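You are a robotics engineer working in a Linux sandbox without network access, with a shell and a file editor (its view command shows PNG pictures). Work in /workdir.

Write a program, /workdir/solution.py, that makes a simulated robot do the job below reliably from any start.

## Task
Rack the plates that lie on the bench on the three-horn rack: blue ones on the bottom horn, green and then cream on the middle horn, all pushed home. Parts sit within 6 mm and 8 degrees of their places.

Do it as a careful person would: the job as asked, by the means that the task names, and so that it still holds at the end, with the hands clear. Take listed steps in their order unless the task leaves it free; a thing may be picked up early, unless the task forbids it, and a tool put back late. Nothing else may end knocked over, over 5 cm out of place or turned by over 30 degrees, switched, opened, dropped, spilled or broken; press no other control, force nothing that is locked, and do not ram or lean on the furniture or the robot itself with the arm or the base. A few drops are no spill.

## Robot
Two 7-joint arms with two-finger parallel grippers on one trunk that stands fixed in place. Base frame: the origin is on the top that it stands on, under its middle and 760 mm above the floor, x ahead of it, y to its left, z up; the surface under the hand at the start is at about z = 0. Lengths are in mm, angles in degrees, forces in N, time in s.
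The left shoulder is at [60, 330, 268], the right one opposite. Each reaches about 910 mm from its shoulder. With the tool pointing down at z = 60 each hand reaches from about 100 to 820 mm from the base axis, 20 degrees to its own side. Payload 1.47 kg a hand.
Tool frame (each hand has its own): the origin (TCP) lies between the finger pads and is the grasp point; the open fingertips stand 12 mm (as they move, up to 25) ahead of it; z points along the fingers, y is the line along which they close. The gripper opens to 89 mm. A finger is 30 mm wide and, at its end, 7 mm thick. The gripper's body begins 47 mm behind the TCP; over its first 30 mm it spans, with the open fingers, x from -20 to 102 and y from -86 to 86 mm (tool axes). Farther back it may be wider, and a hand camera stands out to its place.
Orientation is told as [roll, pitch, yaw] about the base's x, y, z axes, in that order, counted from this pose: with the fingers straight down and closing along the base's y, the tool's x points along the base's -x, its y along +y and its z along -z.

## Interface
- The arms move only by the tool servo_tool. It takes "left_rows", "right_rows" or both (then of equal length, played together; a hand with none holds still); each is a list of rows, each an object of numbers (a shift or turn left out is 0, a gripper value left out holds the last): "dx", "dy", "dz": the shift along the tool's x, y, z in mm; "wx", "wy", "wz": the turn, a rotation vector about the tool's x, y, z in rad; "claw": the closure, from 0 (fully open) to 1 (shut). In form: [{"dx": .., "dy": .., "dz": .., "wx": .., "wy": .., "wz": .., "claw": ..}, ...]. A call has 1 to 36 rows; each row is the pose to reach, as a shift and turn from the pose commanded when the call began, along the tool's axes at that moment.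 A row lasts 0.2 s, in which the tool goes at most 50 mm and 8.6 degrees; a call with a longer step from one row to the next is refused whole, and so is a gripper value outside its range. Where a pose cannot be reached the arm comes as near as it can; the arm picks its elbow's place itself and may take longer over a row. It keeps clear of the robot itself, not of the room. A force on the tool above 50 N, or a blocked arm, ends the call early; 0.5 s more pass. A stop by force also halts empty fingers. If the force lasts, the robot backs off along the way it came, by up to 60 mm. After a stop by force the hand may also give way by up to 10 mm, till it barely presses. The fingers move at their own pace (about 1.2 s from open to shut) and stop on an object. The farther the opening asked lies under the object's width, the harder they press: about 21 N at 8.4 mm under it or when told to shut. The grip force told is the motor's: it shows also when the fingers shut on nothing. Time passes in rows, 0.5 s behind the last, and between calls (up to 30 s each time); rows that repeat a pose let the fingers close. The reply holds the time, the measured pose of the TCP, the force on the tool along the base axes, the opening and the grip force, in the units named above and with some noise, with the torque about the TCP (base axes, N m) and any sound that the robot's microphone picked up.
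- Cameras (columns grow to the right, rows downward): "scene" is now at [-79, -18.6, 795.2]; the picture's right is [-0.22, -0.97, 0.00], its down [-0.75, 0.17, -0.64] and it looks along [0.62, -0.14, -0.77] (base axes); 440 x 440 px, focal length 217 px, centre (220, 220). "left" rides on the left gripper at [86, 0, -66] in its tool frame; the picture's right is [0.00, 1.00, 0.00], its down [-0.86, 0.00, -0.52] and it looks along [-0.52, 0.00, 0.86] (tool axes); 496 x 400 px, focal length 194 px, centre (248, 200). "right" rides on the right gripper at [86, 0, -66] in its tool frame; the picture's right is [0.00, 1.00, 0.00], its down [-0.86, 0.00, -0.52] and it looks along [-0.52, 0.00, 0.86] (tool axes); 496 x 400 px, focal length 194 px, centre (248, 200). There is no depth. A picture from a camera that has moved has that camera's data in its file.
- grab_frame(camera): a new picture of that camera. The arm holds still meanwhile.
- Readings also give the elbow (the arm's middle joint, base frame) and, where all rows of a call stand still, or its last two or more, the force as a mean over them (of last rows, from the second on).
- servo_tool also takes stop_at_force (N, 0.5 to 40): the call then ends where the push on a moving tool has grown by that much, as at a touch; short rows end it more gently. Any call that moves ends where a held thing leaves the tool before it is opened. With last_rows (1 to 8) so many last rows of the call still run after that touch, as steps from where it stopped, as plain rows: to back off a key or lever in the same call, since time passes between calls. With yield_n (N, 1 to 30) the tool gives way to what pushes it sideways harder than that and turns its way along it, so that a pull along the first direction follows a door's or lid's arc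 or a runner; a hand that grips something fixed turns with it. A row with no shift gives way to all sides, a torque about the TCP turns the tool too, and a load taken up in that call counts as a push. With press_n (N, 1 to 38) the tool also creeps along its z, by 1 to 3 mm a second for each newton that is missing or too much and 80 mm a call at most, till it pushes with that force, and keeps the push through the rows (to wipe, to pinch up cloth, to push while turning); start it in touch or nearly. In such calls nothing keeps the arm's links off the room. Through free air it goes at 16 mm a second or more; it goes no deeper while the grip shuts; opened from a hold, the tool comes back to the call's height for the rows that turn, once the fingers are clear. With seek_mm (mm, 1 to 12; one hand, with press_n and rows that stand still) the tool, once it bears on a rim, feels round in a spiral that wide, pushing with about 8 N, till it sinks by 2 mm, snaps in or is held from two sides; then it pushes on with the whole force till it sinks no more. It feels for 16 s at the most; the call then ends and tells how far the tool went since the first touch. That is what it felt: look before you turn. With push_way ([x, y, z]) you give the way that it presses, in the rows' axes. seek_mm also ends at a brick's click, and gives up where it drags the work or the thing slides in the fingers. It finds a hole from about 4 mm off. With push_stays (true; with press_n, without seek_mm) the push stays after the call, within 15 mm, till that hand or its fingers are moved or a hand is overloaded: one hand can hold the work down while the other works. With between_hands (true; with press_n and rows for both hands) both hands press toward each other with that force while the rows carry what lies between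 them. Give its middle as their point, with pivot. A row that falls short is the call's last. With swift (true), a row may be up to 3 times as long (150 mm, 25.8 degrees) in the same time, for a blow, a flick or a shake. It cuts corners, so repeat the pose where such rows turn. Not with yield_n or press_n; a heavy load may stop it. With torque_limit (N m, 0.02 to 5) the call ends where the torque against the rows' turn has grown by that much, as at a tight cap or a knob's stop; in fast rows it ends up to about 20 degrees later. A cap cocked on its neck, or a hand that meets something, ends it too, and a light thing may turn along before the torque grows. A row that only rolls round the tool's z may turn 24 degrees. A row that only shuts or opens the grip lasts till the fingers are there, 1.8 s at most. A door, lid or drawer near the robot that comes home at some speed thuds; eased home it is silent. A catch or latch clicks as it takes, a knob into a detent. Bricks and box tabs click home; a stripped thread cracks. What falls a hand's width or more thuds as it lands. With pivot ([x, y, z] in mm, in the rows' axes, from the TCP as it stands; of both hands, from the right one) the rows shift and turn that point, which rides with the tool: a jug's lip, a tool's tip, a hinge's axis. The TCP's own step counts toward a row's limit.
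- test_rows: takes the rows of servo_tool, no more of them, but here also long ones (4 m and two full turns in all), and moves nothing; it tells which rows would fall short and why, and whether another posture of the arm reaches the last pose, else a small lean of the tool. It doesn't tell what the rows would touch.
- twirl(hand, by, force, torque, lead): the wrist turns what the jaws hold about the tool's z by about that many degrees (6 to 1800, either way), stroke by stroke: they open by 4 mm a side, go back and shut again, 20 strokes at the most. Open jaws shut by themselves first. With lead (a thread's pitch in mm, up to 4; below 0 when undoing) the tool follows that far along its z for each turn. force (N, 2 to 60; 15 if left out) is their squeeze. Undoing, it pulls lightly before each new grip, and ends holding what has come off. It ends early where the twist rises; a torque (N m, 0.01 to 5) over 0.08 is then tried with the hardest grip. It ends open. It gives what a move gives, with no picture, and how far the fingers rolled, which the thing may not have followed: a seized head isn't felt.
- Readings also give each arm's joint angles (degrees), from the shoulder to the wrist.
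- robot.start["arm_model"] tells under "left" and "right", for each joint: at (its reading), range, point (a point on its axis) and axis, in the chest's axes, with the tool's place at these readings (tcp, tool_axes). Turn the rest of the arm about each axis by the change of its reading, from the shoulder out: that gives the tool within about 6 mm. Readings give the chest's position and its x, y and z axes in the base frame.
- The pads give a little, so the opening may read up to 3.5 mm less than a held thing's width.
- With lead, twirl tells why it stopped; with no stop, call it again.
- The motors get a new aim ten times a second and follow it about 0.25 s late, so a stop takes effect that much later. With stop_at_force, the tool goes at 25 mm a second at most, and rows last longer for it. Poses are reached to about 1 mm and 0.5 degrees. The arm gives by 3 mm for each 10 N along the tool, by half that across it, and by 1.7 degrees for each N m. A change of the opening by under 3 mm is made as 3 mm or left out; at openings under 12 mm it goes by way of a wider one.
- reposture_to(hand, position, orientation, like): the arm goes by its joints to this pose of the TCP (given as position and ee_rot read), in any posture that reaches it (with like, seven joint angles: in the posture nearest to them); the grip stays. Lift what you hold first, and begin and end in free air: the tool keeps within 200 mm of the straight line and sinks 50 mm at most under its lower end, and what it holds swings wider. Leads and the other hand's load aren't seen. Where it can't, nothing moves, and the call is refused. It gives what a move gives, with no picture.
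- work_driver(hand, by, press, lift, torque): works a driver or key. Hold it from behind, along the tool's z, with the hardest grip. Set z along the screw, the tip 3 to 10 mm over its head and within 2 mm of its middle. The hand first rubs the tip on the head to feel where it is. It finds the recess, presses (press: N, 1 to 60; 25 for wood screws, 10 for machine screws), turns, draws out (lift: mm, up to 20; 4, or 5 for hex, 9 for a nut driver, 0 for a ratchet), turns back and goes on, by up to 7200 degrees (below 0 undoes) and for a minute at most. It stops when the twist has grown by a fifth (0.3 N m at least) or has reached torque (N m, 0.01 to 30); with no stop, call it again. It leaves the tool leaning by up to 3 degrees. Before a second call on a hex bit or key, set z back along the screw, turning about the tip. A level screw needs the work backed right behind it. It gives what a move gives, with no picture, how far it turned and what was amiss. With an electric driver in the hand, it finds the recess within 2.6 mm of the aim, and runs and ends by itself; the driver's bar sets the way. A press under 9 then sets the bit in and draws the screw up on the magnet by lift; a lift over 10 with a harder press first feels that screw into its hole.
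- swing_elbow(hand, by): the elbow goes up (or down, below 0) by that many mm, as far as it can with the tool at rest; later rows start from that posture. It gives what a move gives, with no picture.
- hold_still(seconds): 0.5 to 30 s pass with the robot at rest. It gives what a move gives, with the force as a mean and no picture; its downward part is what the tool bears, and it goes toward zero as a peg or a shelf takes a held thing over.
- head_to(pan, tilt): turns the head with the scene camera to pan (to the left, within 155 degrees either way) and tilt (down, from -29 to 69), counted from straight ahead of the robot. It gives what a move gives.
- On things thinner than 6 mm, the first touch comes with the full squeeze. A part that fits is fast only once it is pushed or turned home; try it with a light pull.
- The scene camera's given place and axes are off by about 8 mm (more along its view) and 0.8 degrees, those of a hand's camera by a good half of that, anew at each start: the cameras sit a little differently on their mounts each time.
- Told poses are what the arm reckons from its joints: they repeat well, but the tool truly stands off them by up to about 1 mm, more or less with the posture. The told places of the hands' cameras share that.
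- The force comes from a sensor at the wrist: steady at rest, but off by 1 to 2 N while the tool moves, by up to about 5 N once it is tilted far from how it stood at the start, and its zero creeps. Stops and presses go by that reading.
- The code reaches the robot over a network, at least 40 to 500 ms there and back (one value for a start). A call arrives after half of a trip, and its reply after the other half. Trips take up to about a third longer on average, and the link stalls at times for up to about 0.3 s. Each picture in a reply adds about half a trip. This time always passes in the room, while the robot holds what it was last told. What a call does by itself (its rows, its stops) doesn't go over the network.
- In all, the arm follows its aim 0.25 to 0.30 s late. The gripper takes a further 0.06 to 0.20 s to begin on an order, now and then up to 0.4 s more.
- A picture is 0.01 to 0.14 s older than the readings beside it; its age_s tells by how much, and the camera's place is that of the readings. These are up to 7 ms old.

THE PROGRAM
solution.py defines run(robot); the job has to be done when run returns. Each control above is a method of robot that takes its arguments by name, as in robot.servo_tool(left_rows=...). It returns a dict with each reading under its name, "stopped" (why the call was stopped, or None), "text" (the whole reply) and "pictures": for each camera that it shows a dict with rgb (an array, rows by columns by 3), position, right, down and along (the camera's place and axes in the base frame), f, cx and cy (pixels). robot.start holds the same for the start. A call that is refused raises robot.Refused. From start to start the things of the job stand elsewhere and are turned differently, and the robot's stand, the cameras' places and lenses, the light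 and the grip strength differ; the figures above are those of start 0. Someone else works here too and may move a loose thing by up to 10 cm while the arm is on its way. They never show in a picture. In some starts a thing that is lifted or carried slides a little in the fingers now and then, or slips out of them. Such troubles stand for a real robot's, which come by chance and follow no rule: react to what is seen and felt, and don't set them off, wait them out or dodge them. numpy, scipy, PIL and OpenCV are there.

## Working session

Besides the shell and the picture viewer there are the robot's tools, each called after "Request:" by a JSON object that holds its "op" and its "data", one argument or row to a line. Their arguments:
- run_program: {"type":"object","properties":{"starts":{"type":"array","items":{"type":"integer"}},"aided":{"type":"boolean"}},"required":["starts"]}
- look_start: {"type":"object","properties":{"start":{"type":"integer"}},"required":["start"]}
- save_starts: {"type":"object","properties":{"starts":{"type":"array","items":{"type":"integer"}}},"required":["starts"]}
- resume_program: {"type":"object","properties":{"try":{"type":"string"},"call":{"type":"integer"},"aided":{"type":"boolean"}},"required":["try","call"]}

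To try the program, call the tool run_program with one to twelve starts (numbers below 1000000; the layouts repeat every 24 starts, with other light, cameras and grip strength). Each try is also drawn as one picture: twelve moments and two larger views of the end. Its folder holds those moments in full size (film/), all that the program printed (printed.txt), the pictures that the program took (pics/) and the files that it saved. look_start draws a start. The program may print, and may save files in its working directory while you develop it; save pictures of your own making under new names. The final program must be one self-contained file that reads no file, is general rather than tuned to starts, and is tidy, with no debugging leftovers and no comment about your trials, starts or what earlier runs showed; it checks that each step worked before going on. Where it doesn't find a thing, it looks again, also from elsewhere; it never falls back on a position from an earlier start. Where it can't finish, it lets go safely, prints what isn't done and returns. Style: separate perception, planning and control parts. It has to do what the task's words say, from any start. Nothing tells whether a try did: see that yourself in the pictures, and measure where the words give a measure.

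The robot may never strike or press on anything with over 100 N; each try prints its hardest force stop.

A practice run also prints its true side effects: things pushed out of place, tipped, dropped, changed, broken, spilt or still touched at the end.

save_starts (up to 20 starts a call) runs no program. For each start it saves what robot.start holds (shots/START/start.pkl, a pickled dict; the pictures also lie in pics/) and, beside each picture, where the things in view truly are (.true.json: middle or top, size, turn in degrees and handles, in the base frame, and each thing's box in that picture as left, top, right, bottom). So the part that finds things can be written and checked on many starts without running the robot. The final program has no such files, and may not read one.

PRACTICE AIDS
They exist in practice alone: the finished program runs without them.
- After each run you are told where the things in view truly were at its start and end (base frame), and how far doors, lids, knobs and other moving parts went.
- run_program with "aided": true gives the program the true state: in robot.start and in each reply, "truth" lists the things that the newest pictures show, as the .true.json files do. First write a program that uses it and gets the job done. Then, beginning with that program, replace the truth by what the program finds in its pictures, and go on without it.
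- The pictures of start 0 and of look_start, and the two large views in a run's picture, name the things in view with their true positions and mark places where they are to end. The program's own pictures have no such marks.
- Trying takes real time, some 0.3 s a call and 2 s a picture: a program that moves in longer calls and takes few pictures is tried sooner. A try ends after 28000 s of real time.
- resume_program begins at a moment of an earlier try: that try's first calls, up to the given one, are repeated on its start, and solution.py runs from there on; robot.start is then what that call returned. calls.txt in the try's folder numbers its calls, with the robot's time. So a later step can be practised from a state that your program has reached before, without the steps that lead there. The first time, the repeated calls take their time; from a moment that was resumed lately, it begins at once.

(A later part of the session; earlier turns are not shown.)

```bash
cd /workdir && cat src/a_base.py src/b_sight.py
```

```text
"""Rack the weight plates: blue on the bottom horn, green and then cream on the middle horn.

A plate that lies flat is lifted with one finger in its hole and one on its rim. The left hand
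stands it upright, the right hand takes it over by its faces, threads it on the horn and pushes
it home with a finger on either side of the horn. Lengths are in mm, forces in N.
"""
from contextlib import suppress
from copy import copy
from dataclasses import dataclass

import cv2
import numpy as np
from scipy.ndimage import gaussian_filter, gaussian_filter1d, map_coordinates
from scipy.optimize import least_squares
from scipy.spatial.transform import Rotation

# ======================================================================================
# The parts and small geometry helpers
# ======================================================================================


@dataclass(frozen=True)
class Kind:
    """One size of plate."""
    name: str
    radius: float
    thickness: float
    weight: float
    horn: str
    pinch: float        # how far from its middle the faces are pinched
    reach: float        # how far from its shoulder an arm can lift it
    tint: tuple         # weights of red, green and blue that set it off from the bench
    hue: tuple          # and those that set it off from a light wall, too


BLUE = Kind("blue", 95.0, 19.0, 19.6, "bottom", 74.0, 590.0, (-0.9, 0.0, 1.0), (-0.9, 0.0, 1.0))
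GREEN = Kind("green", 80.0, 15.0, 9.8, "middle", 60.0, 750.0, (-0.45, 1.0, -0.45), (-0.5, 1.0, -0.5))
CREAM = Kind("cream", 67.5, 12.5, 4.9, "middle", 54.0, 750.0, (0.6, 0.2, -0.5), (0.4, 0.6, -1.0))
KINDS = (BLUE, GREEN, CREAM)        # in racking order

HOLE_RADIUS = 25.5
RIM_EDGE = 4.3                      # radius of the rim's round edges
PAD_IN_HOLE = 20.9                  # from the hole's middle to a finger pad that lies against its wall
FULL_OPENING = 89.0
CAMERA = np.array([86.0, 0.0, -66.0])      # in the tool frame

X, Y, Z = np.eye(3)
TOOL_DOWN = np.diag([-1.0, 1.0, -1.0])


def unit(v):
    v = np.asarray(v, float)
    return v / np.linalg.norm(v, axis=-1, keepdims=True)


def turn(axis, degrees):
    return Rotation.from_rotvec(unit(axis) * np.radians(degrees)).as_matrix()


def level(degrees):
    """The level unit vector with this bearing."""
    return turn(Z, degrees) @ X


def bearing_of(v):
    return np.degrees(np.arctan2(v[1], v[0]))


def tool_axes(z, y):
    """Tool orientation with the fingers along z, closing along y."""
    z = unit(z)
    y = unit(y - z * (y @ z))
    return np.column_stack([np.cross(y, z), y, z])


def fingertip(opening):
    """How far the fingertips stand ahead of the TCP."""
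    return float(np.interp(opening, [0, 20, 40, 62, 75, 89], [25.0, 25.0, 23.8, 20.6, 17.2, 12.0]))


@dataclass(frozen=True)
class Pose:
    p: np.ndarray
    R: np.ndarray

    def moved(self, shift):
        return Pose(self.p + shift, self.R)

    def back(self, distance):
        return self.moved(-distance * self.R[:, 2])

    def point(self, local):
        return self.p + self.R @ np.asarray(local, float)

    def towards(self, other, share):
        twist = Rotation.from_matrix(self.R.T @ other.R).as_rotvec()
        return Pose(self.p + share * (other.p - self.p), self.R @ Rotation.from_rotvec(share * twist).as_matrix())

    def angle_to(self, other):
        return np.degrees(Rotation.from_matrix(self.R.T @ other.R).magnitude())

    def is_at(self, other):
        return np.linalg.norm(self.p - other.p) < 10 and self.angle_to(other) < 5


def sweep(way, step, angle):
    """The poses along a chain of poses, without its first, at most step and angle apart."""
    poses = []
    for a, b in zip(way, way[1:]):
        count = max(1, int(np.ceil(max(np.linalg.norm(b.p - a.p) / step, a.angle_to(b) / angle))))
        poses += [a.towards(b, (k + 1) / count) for k in range(count)]
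    return poses


@dataclass(frozen=True)
class Disc:
    """A cylinder with round edges: a plate, a stack of plates or a horn."""
    centre: np.ndarray
    axis: np.ndarray
    radius: float
    length: float
    edge: float = RIM_EDGE

    def distance(self, points):
        along = (points - self.centre) @ self.axis
        across = np.linalg.norm(points - self.centre - along[..., None] * self.axis, axis=-1) - self.radius
        along = np.abs(along) - self.length / 2
        return np.hypot(np.maximum(along, 0), np.maximum(across, 0)) + np.minimum(np.maximum(along, across), 0)

    def outline(self, eye, count=90):
        """Points and outward normals along its silhouette, as seen from there."""
        offset = eye - self.centre
        toward = unit(offset - (offset @ self.axis) * self.axis + 1e-6 * np.cross(self.axis, [1, 2, 3]))
        beside = np.cross(self.axis, toward)
        inner, half = self.radius - self.edge, self.length / 2 - self.edge
        angles = np.linspace(0, 2 * np.pi, count, endpoint=False)[:, None]
        radial = np.cos(angles) * toward + np.sin(angles) * beside
        points, normals = [], []
        for face in (self.axis, -self.axis):
            core = self.centre + inner * radial + half * face
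            up, out = (core - eye) @ face, np.einsum("na,na->n", core - eye, radial)
            spread = np.arccos(-np.minimum(1, self.edge / np.hypot(up, out)))
            for slope in (np.arctan2(up, out) + spread, np.arctan2(up, out) - spread):
                keep = (np.cos(slope) >= 0) & (np.sin(slope) >= 0)
                normals.append((np.cos(slope)[:, None] * radial + np.sin(slope)[:, None] * face)[keep])
                points.append(core[keep] + self.edge * normals[-1])
        if offset @ toward > self.radius:
            cosine = self.radius / (offset @ toward)
            along = np.linspace(-half, half, int(count * half / (np.pi * self.radius)) + 2)[:, None]
            for side in (1, -1):
                normal = cosine * toward + side * np.sqrt(1 - cosine ** 2) * beside
                normals.append(np.tile(normal, (len(along), 1)))
                points.append(self.centre + self.radius * normal + along * self.axis)
        return np.vstack(points), np.vstack(normals)


@dataclass(frozen=True)
class Box:
    frame: Pose
    low: np.ndarray
    high: np.ndarray

    def distance(self, points):
        local = (points - self.frame.p) @ self.frame.R
        out = np.maximum(self.low - local, local - self.high)
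        return np.linalg.norm(np.maximum(out, 0), axis=-1) + np.minimum(out.max(axis=-1), 0)


@dataclass(eq=False)
class Plate:
    """A plate that lies on the bench; xy is its middle, lift how much higher it seems to lie."""
    kind: Kind
    xy: np.ndarray
    lift: float = 0.0

    @property
    def centre(self):
        return np.array([*self.xy, self.kind.thickness / 2 + self.lift])

    @property
    def disc(self):
        return Disc(self.centre, Z, self.kind.radius, self.kind.thickness)

    def is_near(self, other, distance):
        return self.kind is other.kind and np.linalg.norm(self.xy - other.xy) < distance

    def gap_to(self, other):
        return np.linalg.norm(self.xy - other.xy) - self.kind.radius - other.kind.radius


@dataclass
class Horn:
    tip: np.ndarray
    axis: np.ndarray        # from the post to the tip
    seat: float             # how far behind the tip the next plate's back comes to rest
    count: int = 0          # plates racked on it

    RADIUS = 23.8
    LENGTH = 175.0          # from the tip to the post
    SAG = 2.0               # of a hanging plate's middle

    def at(self, depth):
        return self.tip - depth * self.axis

    def depth_of(self, point):
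        return (self.tip - point) @ self.axis

    @property
    def disc(self):
        return Disc(self.at(self.LENGTH / 2), self.axis, self.RADIUS, self.LENGTH, edge=6.0)

    def load(self, start, end, radius):
        """Plates that hang between these depths."""
        return Disc(self.at((start + end) / 2) - self.SAG * Z, self.axis, radius, end - start)

    @property
    def left(self):
        return unit(np.cross(Z, self.axis))

    @property
    def up(self):
        return np.cross(self.axis, self.left)


class Rack:
    """Its frame lies on the bench under the horn tips, with x along the horns."""

    TIP_HEIGHT = {"bottom": 154.4, "middle": 394.3, "top": 610.0}
    SEAT = {"bottom": 132.0, "middle": 158.0, "top": 121.0}
    LOAD = {"bottom": (95.0, 115.0), "middle": (80.0, 40.0), "top": (88.0, 88.0)}     # radii before and behind that
    RISE = 3.0
    POST_TOP = np.array([-207.0, 0.0, 765.0])
    POST_WIDTH = 74.0

    def __init__(self, xy, yaw=0.0):
        self.frame, self.yaw = Pose(np.array([*xy, 0.0]), turn(Z, yaw)), yaw
        axis = self.frame.R @ turn(Y, -self.RISE) @ X
        self.horns = {name: Horn(self.frame.point([0, 0, z]), axis, self.SEAT[name])
                      for name, z in self.TIP_HEIGHT.items()}


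class Setback(Exception):
    """A step did not work out."""


class OutOfReach(Setback):
    """An arm has no way to do a step."""


def persist(step, tries=3):
    for remaining in reversed(range(tries)):
        try:
            return step()
        except Setback as setback:
            if not remaining:
                raise
            print(f"Trying again: {setback}.")


# ======================================================================================
# Perception: plates, the rack and the cameras' mounts, from pictures
# ======================================================================================

RAW_MOUNT = np.array([8.0, 8.0, 10.0, 0.8, 0.8, 0.8])           # how far off a camera may sit, in mm and degrees
CALIBRATED_MOUNT = np.array([0.5, 0.5, 0.5, 0.3, 0.3, 0.3])


class View:
    """A picture and where it was taken. mount is the camera's error: a shift and a turn in its own axes."""

    def __init__(self, picture, mount, above_fingers=True):
        axes = np.column_stack([picture[key] for key in ("right", "down", "along")])
        self.told = Pose(np.array(picture["position"], float), Rotation.from_matrix(axes).as_matrix())
        self.mount, self.f = mount, picture["f"]
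        self.middle = np.array([picture["cx"], picture["cy"]]) - 0.5
        self.rgb = np.asarray(picture["rgb"], np.float32)
        self.size = np.array(self.rgb.shape[1::-1])
        self.free_rows = self.middle[1] + 0.09 * self.f if above_fingers else self.size[1]

    def remounted(self, mount):
        view = copy(self)
        view.mount = mount
        return view

    def eye(self, mount=None):
        mount = self.mount if mount is None else mount
        return Pose(self.told.point(mount[:3]), self.told.R @ Rotation.from_rotvec(np.radians(mount[3:])).as_matrix())

    def project(self, points, mount=None):
        eye = self.eye(mount)
        local = (points - eye.p) @ eye.R
        return self.middle + self.f * local[..., :2] / np.maximum(local[..., 2:], 1e-3)

    def shows(self, pixels, border=1.0):
        return ((pixels >= border) & (pixels <= [self.size[0] - 1 - border, self.free_rows - 1 - border])).all(axis=-1)

    def colours(self, pixels):
        where = np.moveaxis(pixels[..., ::-1], -1, 0)
        return np.stack([map_coordinates(self.rgb[..., c], where, order=1, mode="nearest") for c in range(3)], axis=-1)


@dataclass
class Trace:
    """Points on a thing's outline and the edges found for them in a view."""
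    view: View
    points: np.ndarray
    edges: np.ndarray
    outward: np.ndarray
    sought: int             # points in view
    share: float            # of the whole outline that was found

    @classmethod
    def follow(cls, view, points, normals, reach, strength, least):
        """Takes the strongest edge within reach pixels of each point; strength rates changes of colour."""
        pixels = view.project(points)
        seen = view.shows(pixels, reach / 2)
        pixels, points = pixels[seen], points[seen]
        outward = unit(view.project(points + 0.1 * normals[seen]) - pixels)
        steps = np.arange(-reach - 2, reach + 2.1, 0.5)
        colours = view.colours(pixels[:, None] + steps[:, None] * outward[:, None])
        profile = strength(2 * gaussian_filter1d(colours, 1.6, axis=1, order=1))[:, 3:-3]
        peak = np.clip(profile.argmax(axis=1), 1, profile.shape[1] - 2)
        before, top, after = (profile[np.arange(len(peak)), peak + k] for k in (-1, 0, 1))
        found = (top > least) & (top > np.maximum(before, after))
        offset = steps[3:-3][peak] + 0.25 * (after - before) / np.maximum(2 * top - before - after, 1e-6)
        edges = pixels + offset[:, None] * outward
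        return cls(view, points[found], edges[found], outward[found], len(found), found.sum() / max(1, len(seen)))

    def misses(self, shift=0.0, mount=None):
        """How far the edges lie outside the outline, in pixels, with the thing shifted so."""
        return np.einsum("na,na->n", self.edges - self.view.project(self.points + shift, mount), self.outward)


def robust_fit(misses, guess, noise=0.5):
    return least_squares(misses, guess, loss="cauchy", f_scale=noise, x_scale="jac", max_nfev=40).x


def likeness(kind, colours, bench):
    """From 0 to 1: how much these colours look like that kind of plate beside a bench of this colour."""
    red, green, blue = np.moveaxis(np.log((colours + 8) / (bench + 8)), -1, 0)
    leafy = green - (red + blue) / 2
    tests = {"blue": [(blue - red - 0.28) / 0.16, (0.16 - leafy) / 0.1],
             "green": [(leafy - 0.2) / 0.12],
             "cream": [(red - blue - 0.17) / 0.12, (green - 0.5) / 0.3, (0.22 - leafy) / 0.08]}[kind.name]
    return np.clip(0.5 + np.min(tests, axis=0), 0, 1)


def trace_plate(view, plate, reach):
    points, normals = plate.disc.outline(view.eye().p)
    return Trace.follow(view, points, normals, reach, lambda change: -change @ plate.kind.tint, 3.0)


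def fit_plate(view, plate, leeway):
    """The plate where its outline fits the picture, or None where it does not."""
    for reach in (10, 6, 4, 3):
        trace = trace_plate(view, plate, reach)
        if trace.share < 0.3:
            return None
        shift = robust_fit(lambda v: np.r_[trace.misses(v), np.full(20, (plate.lift + v[2]) / leeway / 4)], np.zeros(3),
                           reach / 6)
        plate = Plate(plate.kind, plate.xy + shift[:2], plate.lift + shift[2])
    return plate if trace.share * np.mean(np.abs(trace.misses(shift)) < 1.2) > 0.38 else None


def find_plates(view, leeway=2.0):
    """The plates that lie flat on the bench in this view; leeway is how far off the camera's height may be."""
    cell = 4.0
    x, y = np.meshgrid(np.arange(-100, 950, cell), np.arange(-1100, 700, cell), indexing="ij")
    pixels = view.project(np.stack([x, y, np.full_like(x, 15.0)], axis=-1))
    seen = view.shows(pixels)
    if seen.sum() < 1000:
        return []
    colours = view.colours(pixels)
    darker = colours[seen][colours[seen].sum(axis=1) < np.percentile(colours[seen].sum(axis=1), 60)]
    bench = np.median(darker, axis=0)
    radii = cell * np.hypot(*np.mgrid[-30:31, -30:31])
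    plates = []
    for kind in KINDS:
        like = likeness(kind, colours, bench) * seen

        def mean_over(inner, outer):
            kernel = ((radii >= inner) & (radii < outer)).astype(float)
            shown, alike = (cv2.filter2D(a, -1, kernel / kernel.sum(), borderType=cv2.BORDER_CONSTANT)
                            for a in (seen.astype(float), like))
            return alike / np.maximum(shown, 0.6)

        score = (mean_over(HOLE_RADIUS + 6, kind.radius - 3) - 0.8 * mean_over(kind.radius + 6, kind.radius + 20)
                 - 0.3 * mean_over(0, HOLE_RADIUS - 6))
        while score.max() > 0.35:
            at = np.unravel_index(score.argmax(), score.shape)
            score[np.hypot(x - x[at], y - y[at]) < 1.5 * kind.radius] = 0
            plates.append(fit_plate(view, Plate(kind, np.array([x[at], y[at]])), leeway))
    return [plate for plate in plates if plate]


def calibrate(views, leeway):
    """The mount of a hand's camera that makes the plates agree between its views."""
    plates, sightings = [], []
    for view in views:
        for plate in find_plates(view, leeway):
            same = [k for k, known in enumerate(plates) if known.is_near(plate, 50)]
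            if not same:
                plates.append(plate)
            sightings.append((same[0] if same else len(plates) - 1, plate, view))
    if len(sightings) - len(plates) < 5:
        raise Setback("too few plates are in view to calibrate the camera")
    kinds = [KINDS.index(plate.kind) for plate in plates]
    traces = [(k, np.r_[plates[k].xy - plate.xy, -plate.lift], trace_plate(view, plate, 3)) for k, plate, view in sightings]

    def misses(v):
        mount, swell, shifts = v[:6], v[6:9], np.c_[v[9:].reshape(-1, 2), np.zeros(len(plates))]
        return np.concatenate([trace.misses(apart + shifts[k], mount) - swell[kinds[k]] for k, apart, trace in traces]
                              + [mount / 20, swell / 5])

    guess = np.r_[views[0].mount, np.zeros(3 + 2 * len(plates))]
    return robust_fit(misses, least_squares(misses, guess, loss="soft_l1", x_scale="jac", max_nfev=10).x)[:6]
```

```bash
cd /workdir && cat src/b_rack.py src/c_plan.py
```

```text
def rack_traces(view, rack, reach):
    """The edges found for the post, the three horns and the yellow and grey plates that the rack already bears."""
    eye, top, bottom = view.eye().p, rack.horns["top"], rack.horns["bottom"]
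    middle = rack.frame.point(Rack.POST_TOP * [1, 1, 0.5])
    girth = Rack.POST_WIDTH / 2 * np.abs(unit((eye - middle) * [1, 1, 0]) @ rack.frame.R).sum() - 1.0
    parts = [(Disc(middle, Z, girth, Rack.POST_TOP[2], 1.0), 30, darker),
             (top.load(120.5, 156.5, 87.5), 120, lambda change: change @ (-0.5, -0.5, 1.0)),
             (bottom.load(130.5, 156.5, 115.0), 60, lambda change: np.abs(darker(change)))]
    parts += [(horn.disc, 50, darker) for horn in rack.horns.values()]
    traces = []
    for part, count, strength in parts:
        points, normals = part.outline(eye, count)
        rays = points[:, None] + np.arange(0, 250, 6)[:, None] * unit(eye - points)[:, None]
        free = np.min([other.distance(rays).min(axis=1) for other, _, _ in parts if other is not part], axis=0) > 2
        traces.append(Trace.follow(view, points[free], normals[free], reach, strength, 8.0))
    return traces


def darker(change):
    """Rates the change of colour out of a dark thing."""
    return change.mean(axis=-1)


def spot_rack(view):
    """Roughly where the rack stands: its post's dark top shows against the wall, with yellow beside it."""
    origins = np.stack(np.meshgrid(np.arange(150, 651, 6.0), np.arange(-850, -350, 12.0), np.arange(-24, 25, 6.0)),
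                       axis=-1).reshape(-1, 3)
    tops = origins + Rack.POST_TOP
    ahead = unit((tops - view.eye().p) * [1, 1, 0])
    left = np.cross(Z, ahead)
    girth = Rack.POST_WIDTH / 2 * np.abs(ahead).sum(axis=1, keepdims=True)

    def seen(points):
        pixels = view.project(np.array(points))
        return view.colours(pixels) * view.shows(pixels)[..., None]

    def contrast(points, outward):
        outside, inside = (seen(np.array(points) + side * outward).mean(axis=(0, 2)) + 5 for side in (7, -7))
        return (outside - inside) / (outside + inside)

    sides = [contrast([tops + side * girth * left - drop * Z for drop in (12, 25, 38)], side * left) for side in (1, -1)]
    cap = contrast([tops + 25 * ahead + share * girth * left for share in (-0.6, 0, 0.6)], Z)
    rim = [Rack([0, 0]).horns["top"].at(138) + 80 * turn(X, angle) @ Z for angle in range(0, 360, 20)]
    red, green, blue = np.moveaxis(seen([origins + point for point in rim]) + 5, -1, 0)
    yellow = np.mean((green > 2 * blue) & (red > 0.9 * green) & (red < 1.5 * green) & (red > 60), axis=0)
    score = np.min(sides + [cap], axis=0) + 0.3 * np.sqrt(yellow) - (origins[:, 2] / 100) ** 2
    return Rack(origins[score.argmax(), :2]) if score.max() > 0.4 else None


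def fit_rack(views, rack, reaches, mount_leeway):
    """The rack where its outlines fit these views of one camera, and the share of the edges that agree with it."""
    mount = views[0].mount
    for reach in reaches:
        traces = [trace for view in views for trace in rack_traces(view.remounted(mount), rack, reach)]

        def misses(v):
            shift, twist = np.r_[v[:2], 0], np.radians(v[2]) * Z
            return np.concatenate([trace.misses(shift + np.cross(twist, trace.points - rack.frame.p), v[3:])
                                   for trace in traces])

        def doubts(v):
            return np.r_[(rack.yaw + v[2]) / 5, (v[3:] - views[0].mount) / mount_leeway]

        v = robust_fit(lambda v: np.r_[misses(v), np.tile(doubts(v) / 5, 25)], np.r_[np.zeros(3), mount], reach / 5)
        agreement = np.sum(np.abs(misses(v)) < 1.0) / max(50, sum(trace.sought for trace in traces))
        rack, mount = Rack(rack.frame.p[:2] + v[:2], rack.yaw + v[2]), v[3:]
    return rack, agreement


def find_rack(views):
    """The rack, to within about 15 mm, from views of a camera that is not calibrated; None if it does not show."""
    rough = spot_rack(views[0])
    if rough is None:
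        return None
    ahead = unit((rough.frame.point(Rack.POST_TOP) - views[0].eye().p) * [1, 1, 0])
    fits = [fit_rack(views, Rack(rough.frame.p[:2] + farther * ahead[:2]), (8, 5, 3, 2), RAW_MOUNT)
            for farther in (-40, 0, 40)]
    return max(fits, key=lambda fit: fit[1])[0]


def fit_held_plate(view, kind, centre, normal):
    """The middle of a plate that the camera sees edge-on between its fingers, and the share of its outline that fits."""
    for reach in (24, 12, 6, 3, 2):
        points, normals = Disc(centre, normal, kind.radius, kind.thickness).outline(view.eye().p, 240)
        strength = (lambda change: -change @ kind.hue) if reach > 4 else (lambda change: np.linalg.norm(change, axis=-1))
        trace = Trace.follow(view, points, normals, reach, strength, 4.0)

        def misses(v):
            return trace.misses(v[:3] + np.cross(np.radians(v[3:]), trace.points - centre))

        v = robust_fit(lambda v: np.r_[misses(v), v[:3] / 100, v[3:] / 2], np.zeros(6), reach / 6)
        agreement = np.sum(np.abs(misses(v)) < 1.0) / max(50, trace.sought)
        centre, normal = centre + v[:3], Rotation.from_rotvec(np.radians(v[3:])).apply(normal)
    return centre, agreement


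def find_held_plate(view, kind, centre, normal):
    """Where the pinched plate's middle is, which may have slid down from there; None if it does not show."""
    centre, agreement = max((fit_held_plate(view, kind, centre - slid * Z, normal) for slid in (0, 10, 20)),
                            key=lambda fit: fit[1])
    return centre if agreement > 0.5 else None


def find_stack_face(view, kind, horn):
    """How far behind the horn's tip the face of its outermost plate is; None if that does not show near its seat."""
    depth = horn.seat
    for reach in (14, 7, 3, 2):
        points, normals = horn.load(depth, depth + kind.thickness, kind.radius).outline(view.eye().p, 240)
        front = normals @ horn.axis > 0.2
        trace = Trace.follow(view, points[front], normals[front], reach, lambda change: -change @ kind.hue, 2.0)
        deeper, = robust_fit(lambda v: np.r_[trace.misses(-v * horn.axis), v / 100], np.zeros(1), reach / 6)
        depth += deeper
    agreement = np.sum(np.abs(trace.misses(-deeper * horn.axis)) < 1.5) / max(30, trace.sought)
    return depth if agreement > 0.25 else None
# ======================================================================================
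# Planning: arm postures and free ways
# ======================================================================================


class Arm:
    """Kinematics of one arm and a hull of balls round it. Works on many postures at once."""

    def __init__(self, start, hand):
        model = start["arm_model"][hand]
        chest = Pose(np.array(start["chest position"]), np.array(start["chest axes"]).T)
        self.at = np.array(model["at"])
        self.low, self.high = np.array(model["range"]).T
        self.points = np.array([chest.point(p) for p in model["point"]])
        self.axes = unit(np.array(model["axis"]) @ chest.R.T)
        self.tool = Pose(chest.point(model["tcp"]), chest.R @ np.array(model["tool_axes"]).T)
        self.cross = np.array([np.cross(np.eye(3), axis) for axis in self.axes])
        self.shoulder = self.points[0]
        self.link_balls = self._link_balls(1 if hand == "left" else -1)

    def _link_balls(self, side):
        """Rows of (link, x, y, z, radius). The links bend out along the joints' axes; the arms mirror each other."""
        shoulder, elbow, wrist, flange = self.points[[1, 3, 5, 6]]
        upper, z = unit(self.points[2] - shoulder), self.tool.R[:, 2]
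        fore = self.axes[4] * np.sign(self.axes[4] @ (wrist - elbow))
        bend = wrist - 268 * fore
        a2, a4, a6 = side * self.axes[[1, 3, 5]]
        balls = [(1, shoulder - 70 * a2, 62), (1, shoulder + 110 * upper - 70 * a2, 62),
                 (1, shoulder + 120 * upper, 58), (1, shoulder + 190 * upper, 54),
                 (2, (shoulder + 230 * upper + elbow) / 2, 54), (2, elbow - 15 * a4, 58), (2, elbow + 35 * a4, 54),
                 (3, elbow + 78 * a4, 58), (3, (elbow + bend) / 2 + 80 * a4, 52), (3, bend + 75 * a4, 58),
                 (3, bend + 30 * a4, 54), (3, bend - 8 * a4, 56), (3, wrist - 215 * fore, 50),
                 (3, wrist - 165 * fore, 48), (4, wrist - 120 * fore + 15 * a6, 48),
                 (4, wrist - 65 * fore + 55 * a6, 42), (4, wrist + 48 * a6, 48), (5, wrist - 12 * a6, 50),
                 (5, flange - 100 * z, 50), (5, flange - 50 * z, 47), (5, flange, 45)]
        return np.array([[link, *centre, radius] for link, centre, radius in balls])

    @staticmethod
    def hand_balls(opening):
        """Rows of (x, y, z, radius) in the tool frame: body, camera, knuckles and, the last four, fingers."""
        side = opening / 2
        pairs = [(20, -85, 38), (side * 0.6 + 38, -58, 22), (side + 10, -28, 18),
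                 (side + 3, fingertip(opening) - 13, 15)]
        return np.array([(0, 0, -120, 44), (45, 0, -78, 28), (84, 0, -66, 26)]
                        + [(0, sign * y, z, radius) for y, z, radius in pairs for sign in (-1, 1)], float)

    def _links(self, q):
        """Each link's turn and shift from its place in the model."""
        angle = np.radians(np.atleast_2d(q) - self.at)[:, :, None, None]
        own = np.eye(3) + np.sin(angle) * self.cross + (1 - np.cos(angle)) * (self.cross @ self.cross)
        own_shift = self.points - np.einsum("njab,jb->nja", own, self.points)
        R, t = own.copy(), own_shift.copy()
        for j in range(1, 7):
            t[:, j] = t[:, j - 1] + np.einsum("nab,nb->na", R[:, j - 1], own_shift[:, j])
            R[:, j] = R[:, j - 1] @ own[:, j]
        return R, t

    def pose(self, q):
        R, t = self._links(q)
        return Pose(R[0, 6] @ self.tool.p + t[0, 6], R[0, 6] @ self.tool.R)

    def balls(self, q, hand):
        """Middles, radii and links of the arm's balls and of the given balls in the tool frame."""
        R, t = self._links(q)
        link = np.r_[self.link_balls[:, 0], np.full(len(hand), 6)].astype(int)
        centres = np.vstack([self.link_balls[:, 1:4], self.tool.p + hand[:, :3] @ self.tool.R.T])
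        radii = np.r_[self.link_balls[:, 4], hand[:, 3]]
        return np.einsum("nmab,mb->nma", R[:, link], centres) + t[:, link], radii, link

    def step(self, q, goal):
        """The least joint motion toward the goal; also the error before it and the Jacobian."""
        R, t = self._links(q)
        tcp = R[:, 6] @ self.tool.p + t[:, 6]
        axes = np.einsum("njab,jb->nja", R, self.axes)
        arms = tcp[:, None] - np.einsum("njab,jb->nja", R, self.points) - t
        J = np.concatenate([np.cross(axes, arms) / 300, axes], axis=2).transpose(0, 2, 1)
        twist = Rotation.from_matrix(goal.R @ (R[:, 6] @ self.tool.R).transpose(0, 2, 1)).as_rotvec()
        error = np.c_[(goal.p - tcp) / 300, twist]
        Jt = J.transpose(0, 2, 1)
        change = (Jt @ np.linalg.solve(J @ Jt + 1e-3 * np.eye(6), error[:, :, None]))[:, :, 0]
        change /= np.maximum(1, np.abs(change).max(axis=1, keepdims=True) / 0.35)
        return np.clip(q + np.degrees(change), self.low, self.high), np.linalg.norm(error, axis=1), J

    def postures(self, goal, seeds):
        """The different postures for this pose that the seeds lead to."""
        q = seeds
        for _ in range(40):
            q, error, _ = self.step(q, goal)
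        q = q[error < 1e-3]
        return q[np.unique(np.round(q / 7), axis=0, return_index=True)[1]]

    def follow(self, q, poses):
        """The postures through which the servo takes the arm, and how much ease each start leaves.

        Ease is the least room to a joint's limit or a singular posture, in about degrees."""
        trail, ease = [], np.full(len(q), np.inf)
        for pose in poses:
            for _ in range(3):
                q, error, J = self.step(q, pose)
            room = np.minimum(q - self.low, self.high - q).min(axis=1)
            nimble = 150 * np.linalg.svd(J, compute_uv=False)[:, -1]
            ease = np.minimum(ease, np.where(error < 4e-3, np.minimum(room, nimble), -1))
            trail.append(q)
        return np.stack(trail, axis=1), ease


class Room:
    """What the arms must keep clear of; spare is how far off the rack's place may be."""

    FIXTURES = (((-90, -40, 0), (45, 40, 860)),                 # the head's mast
                ((-900, 440, 0), (900, 1200, 170)),             # the ends of the bench, where other things stand
                ((-900, -1200, 0), (100, -490, 220)),
                ((-900, -1200, 0), (560, -800, 40)))
    RACK_BOXES = (((-246, -39, 0), (-169, 39, 770)), ((-295, -92, 0), (-125, 92, 20)),      # post and foot
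                  ((-32, 173, 120), (-22, 267, 234)),                                       # the sign and its bracket
                  ((-200, 208, 155), (-25, 224, 190)), ((-205, 0, 155), (-185, 224, 190)))

    def __init__(self, rack=None, spare=0.0):
        base = Pose(np.zeros(3), np.eye(3))
        self.solids = [Box(base, np.array(low), np.array(high)) for low, high in self.FIXTURES]
        if rack is None:
            return
        self.solids += [Box(rack.frame, np.array(low) - spare, np.array(high) + spare) for low, high in self.RACK_BOXES]
        for name, horn in rack.horns.items():
            for depth, radius in zip((0, horn.seat, Rack.SEAT[name]), (Horn.RADIUS, *Rack.LOAD[name])):
                self.solids.append(horn.load(depth - spare, Horn.LENGTH, radius + spare))

    def distance(self, points):
        return np.min([solid.distance(points) for solid in self.solids], axis=0)


class Planner:
    """Plans for one arm while the other stands still."""

    PLATE_TOPS = 20.0
    MARGIN = 14.0
    EASE = 14.0

    def __init__(self, arm, room, other, other_q, opening, rng, hand_margin):
        self.arm, self.room, self.rng, self.hand_margin = arm, room, rng, hand_margin
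        self.hand = Arm.hand_balls(opening)
        centres, radii, _ = other.balls(other_q, Arm.hand_balls(FULL_OPENING))
        columns = [a.shoulder - Z * drop for a in (arm, other) for drop in (0, 70, 140, 210)]
        self.fixed = np.vstack([centres[0], columns]), np.r_[radii, [60] * len(columns)]

    def _gaps(self, q):
        """For each posture, each ball's distance to the room, the other arm and the arm itself."""
        centres, radii, link = self.arm.balls(q, self.hand)
        gaps = np.minimum(self.room.distance(centres), centres[..., 2] - self.PLATE_TOPS)
        inner, fore = link <= 2, link == 3
        for chosen, others, other_radii in ((link >= 3, *self.fixed),
                                            (inner, self.fixed[0][:-8], self.fixed[1][:-8]),
                                            (link >= 5, centres[:, None, inner], radii[inner]),
                                            (link == 6, centres[:, None, fore], radii[fore] - 10)):
            apart = np.linalg.norm(centres[:, chosen, None] - others, axis=-1) - other_radii
            gaps[:, chosen] = np.minimum(gaps[:, chosen], apart.min(axis=2))
        return gaps - radii

    def clearance(self, q):
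        return self._gaps(q).min(axis=1)

    def rate(self, q, way, slack=0.0):
        """For each posture, the cost of following the way from it by the servo; infinite where it can't."""
        trail, ease = self.arm.follow(q, [way[0]] + sweep(way, 35, 9))
        gaps = self._gaps(trail.reshape(-1, 7)).reshape(*trail.shape[:2], -1).min(axis=1)
        links, hand = gaps[:, :-len(self.hand)].min(axis=1), gaps[:, -len(self.hand):-4].min(axis=1)
        twisted = np.maximum(0, np.abs(trail[..., [2, 4]]).max(axis=1) - [35, 70]) @ [0.4, 0.1]
        cost = 0.06 * np.maximum(0, 55 - links) ** 2 + np.maximum(0, 30 - hand) + 2 * np.maximum(0, 30 - ease) + twisted
        room = np.min([links - self.MARGIN, hand - self.hand_margin, ease - self.EASE], axis=0)
        return np.where(room > -slack, cost, np.inf)

    def postures_for(self, way, now, whim, tries=80):
        """Postures at the way's first pose from which the servo can follow it: (cost, posture), best first."""
        toward = way[0].p - self.arm.shoulder
        upright = np.array([bearing_of(toward), 0, 0, 90, 0, 60, 0])
        seeds = np.vstack([now, upright + self.rng.uniform(-1, 1, (tries, 7)) * [50, 40, 70, 50, 150, 70, 170]])
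        q = self.arm.postures(way[0], np.clip(seeds, self.arm.low, self.arm.high))
        if len(q):
            q = q[(self.clearance(q) > self.MARGIN) & (np.abs(q[:, 2]) < 100) & (q[:, 5] > 0)]
        if not len(q):
            return []
        cost = self.rate(q, way) + np.linalg.norm((q - now) * [1, 1, 1, 1, 0.7, 0.7, 0.4], axis=1) / 8
        cost += self.rng.uniform(0, whim, len(q))
        return [(cost[i], q[i]) for i in np.argsort(cost) if np.isfinite(cost[i])]

    def choose(self, ways, now, whim):
        """The handiest of these ways and the postures that lead to its start, or None; whim blurs the costs."""
        options = [(cost, k, q) for k, way in enumerate(ways) for cost, q in self.postures_for(way, now, whim)[:2]]
        for margin in (2 * self.MARGIN, self.MARGIN / 2):
            for _, k, q in sorted(options, key=lambda option: option[0])[:4]:
                path = self.route(now, q, margin)
                if path is not None:
                    return ways[k], path
        return None

    def route(self, start, goal, margin):
        """Postures from start to goal between which the joints can move straight, or None."""
        ends = np.array([start, goal])
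        at_ends = self._gaps(ends) - 2

        def free(a, b):
            """No ball comes nearer to anything than it is at the ends, and farther from these it keeps the margin.

            The first ball is left out, since the shoulder only turns on the spot."""
            q = np.linspace(a, b, int(np.abs(b - a).max() / 2.0) + 2)
            from_ends = np.abs(q[:, None] - ends).max(axis=2)[..., None]
            wanted = (at_ends + 0.4 * np.maximum(0, from_ends - 5)).min(axis=1)
            return bool((self._gaps(q) > np.minimum(wanted, margin))[:, 1:].all())

        if free(start, goal):
            return [start, goal]
        path = self._connect(start, goal, free)
        if path is None:
            return None
        for _ in range(3):
            path = [q for a, b in zip(path, path[1:]) for q in (a, (a + b) / 2)] + [goal]
            short, at = [start], 0
            while at < len(path) - 1:
                at = next((k for k in range(len(path) - 1, at + 1, -1) if free(path[at], path[k])), at + 1)
                short.append(path[at])
            path = short
        return path

    def _connect(self, start, goal, free):
        """Grows a tree of postures from either end until the two meet."""
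        trees = [([start], [None]), ([goal], [None])]
        low = np.maximum(np.minimum(start, goal) - 70, self.arm.low + 8)
        high = np.minimum(np.maximum(start, goal) + 70, self.arm.high - 8)

        def grow(tree, target):
            nodes, parents = tree
            near = int(np.argmin(np.linalg.norm(np.array(nodes) - target, axis=1)))
            reach = np.linalg.norm(target - nodes[near])
            new = nodes[near] + (target - nodes[near]) * min(1.0, 35 / max(reach, 1e-6))
            if not free(nodes[near], new):
                return False
            nodes.append(new)
            parents.append(near)
            return True

        def branch(tree):
            at, path = len(tree[0]) - 1, []
            while at is not None:
                path.append(tree[0][at])
                at = tree[1][at]
            return path

        for attempt in range(1500):
            mine, other = trees[attempt % 2], trees[1 - attempt % 2]
            if grow(mine, self.rng.uniform(low, high)):
                while grow(other, mine[0][-1]):
                    if np.allclose(other[0][-1], mine[0][-1]):
                        return branch(trees[0])[::-1] + branch(trees[1])[1:]
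        return None
```

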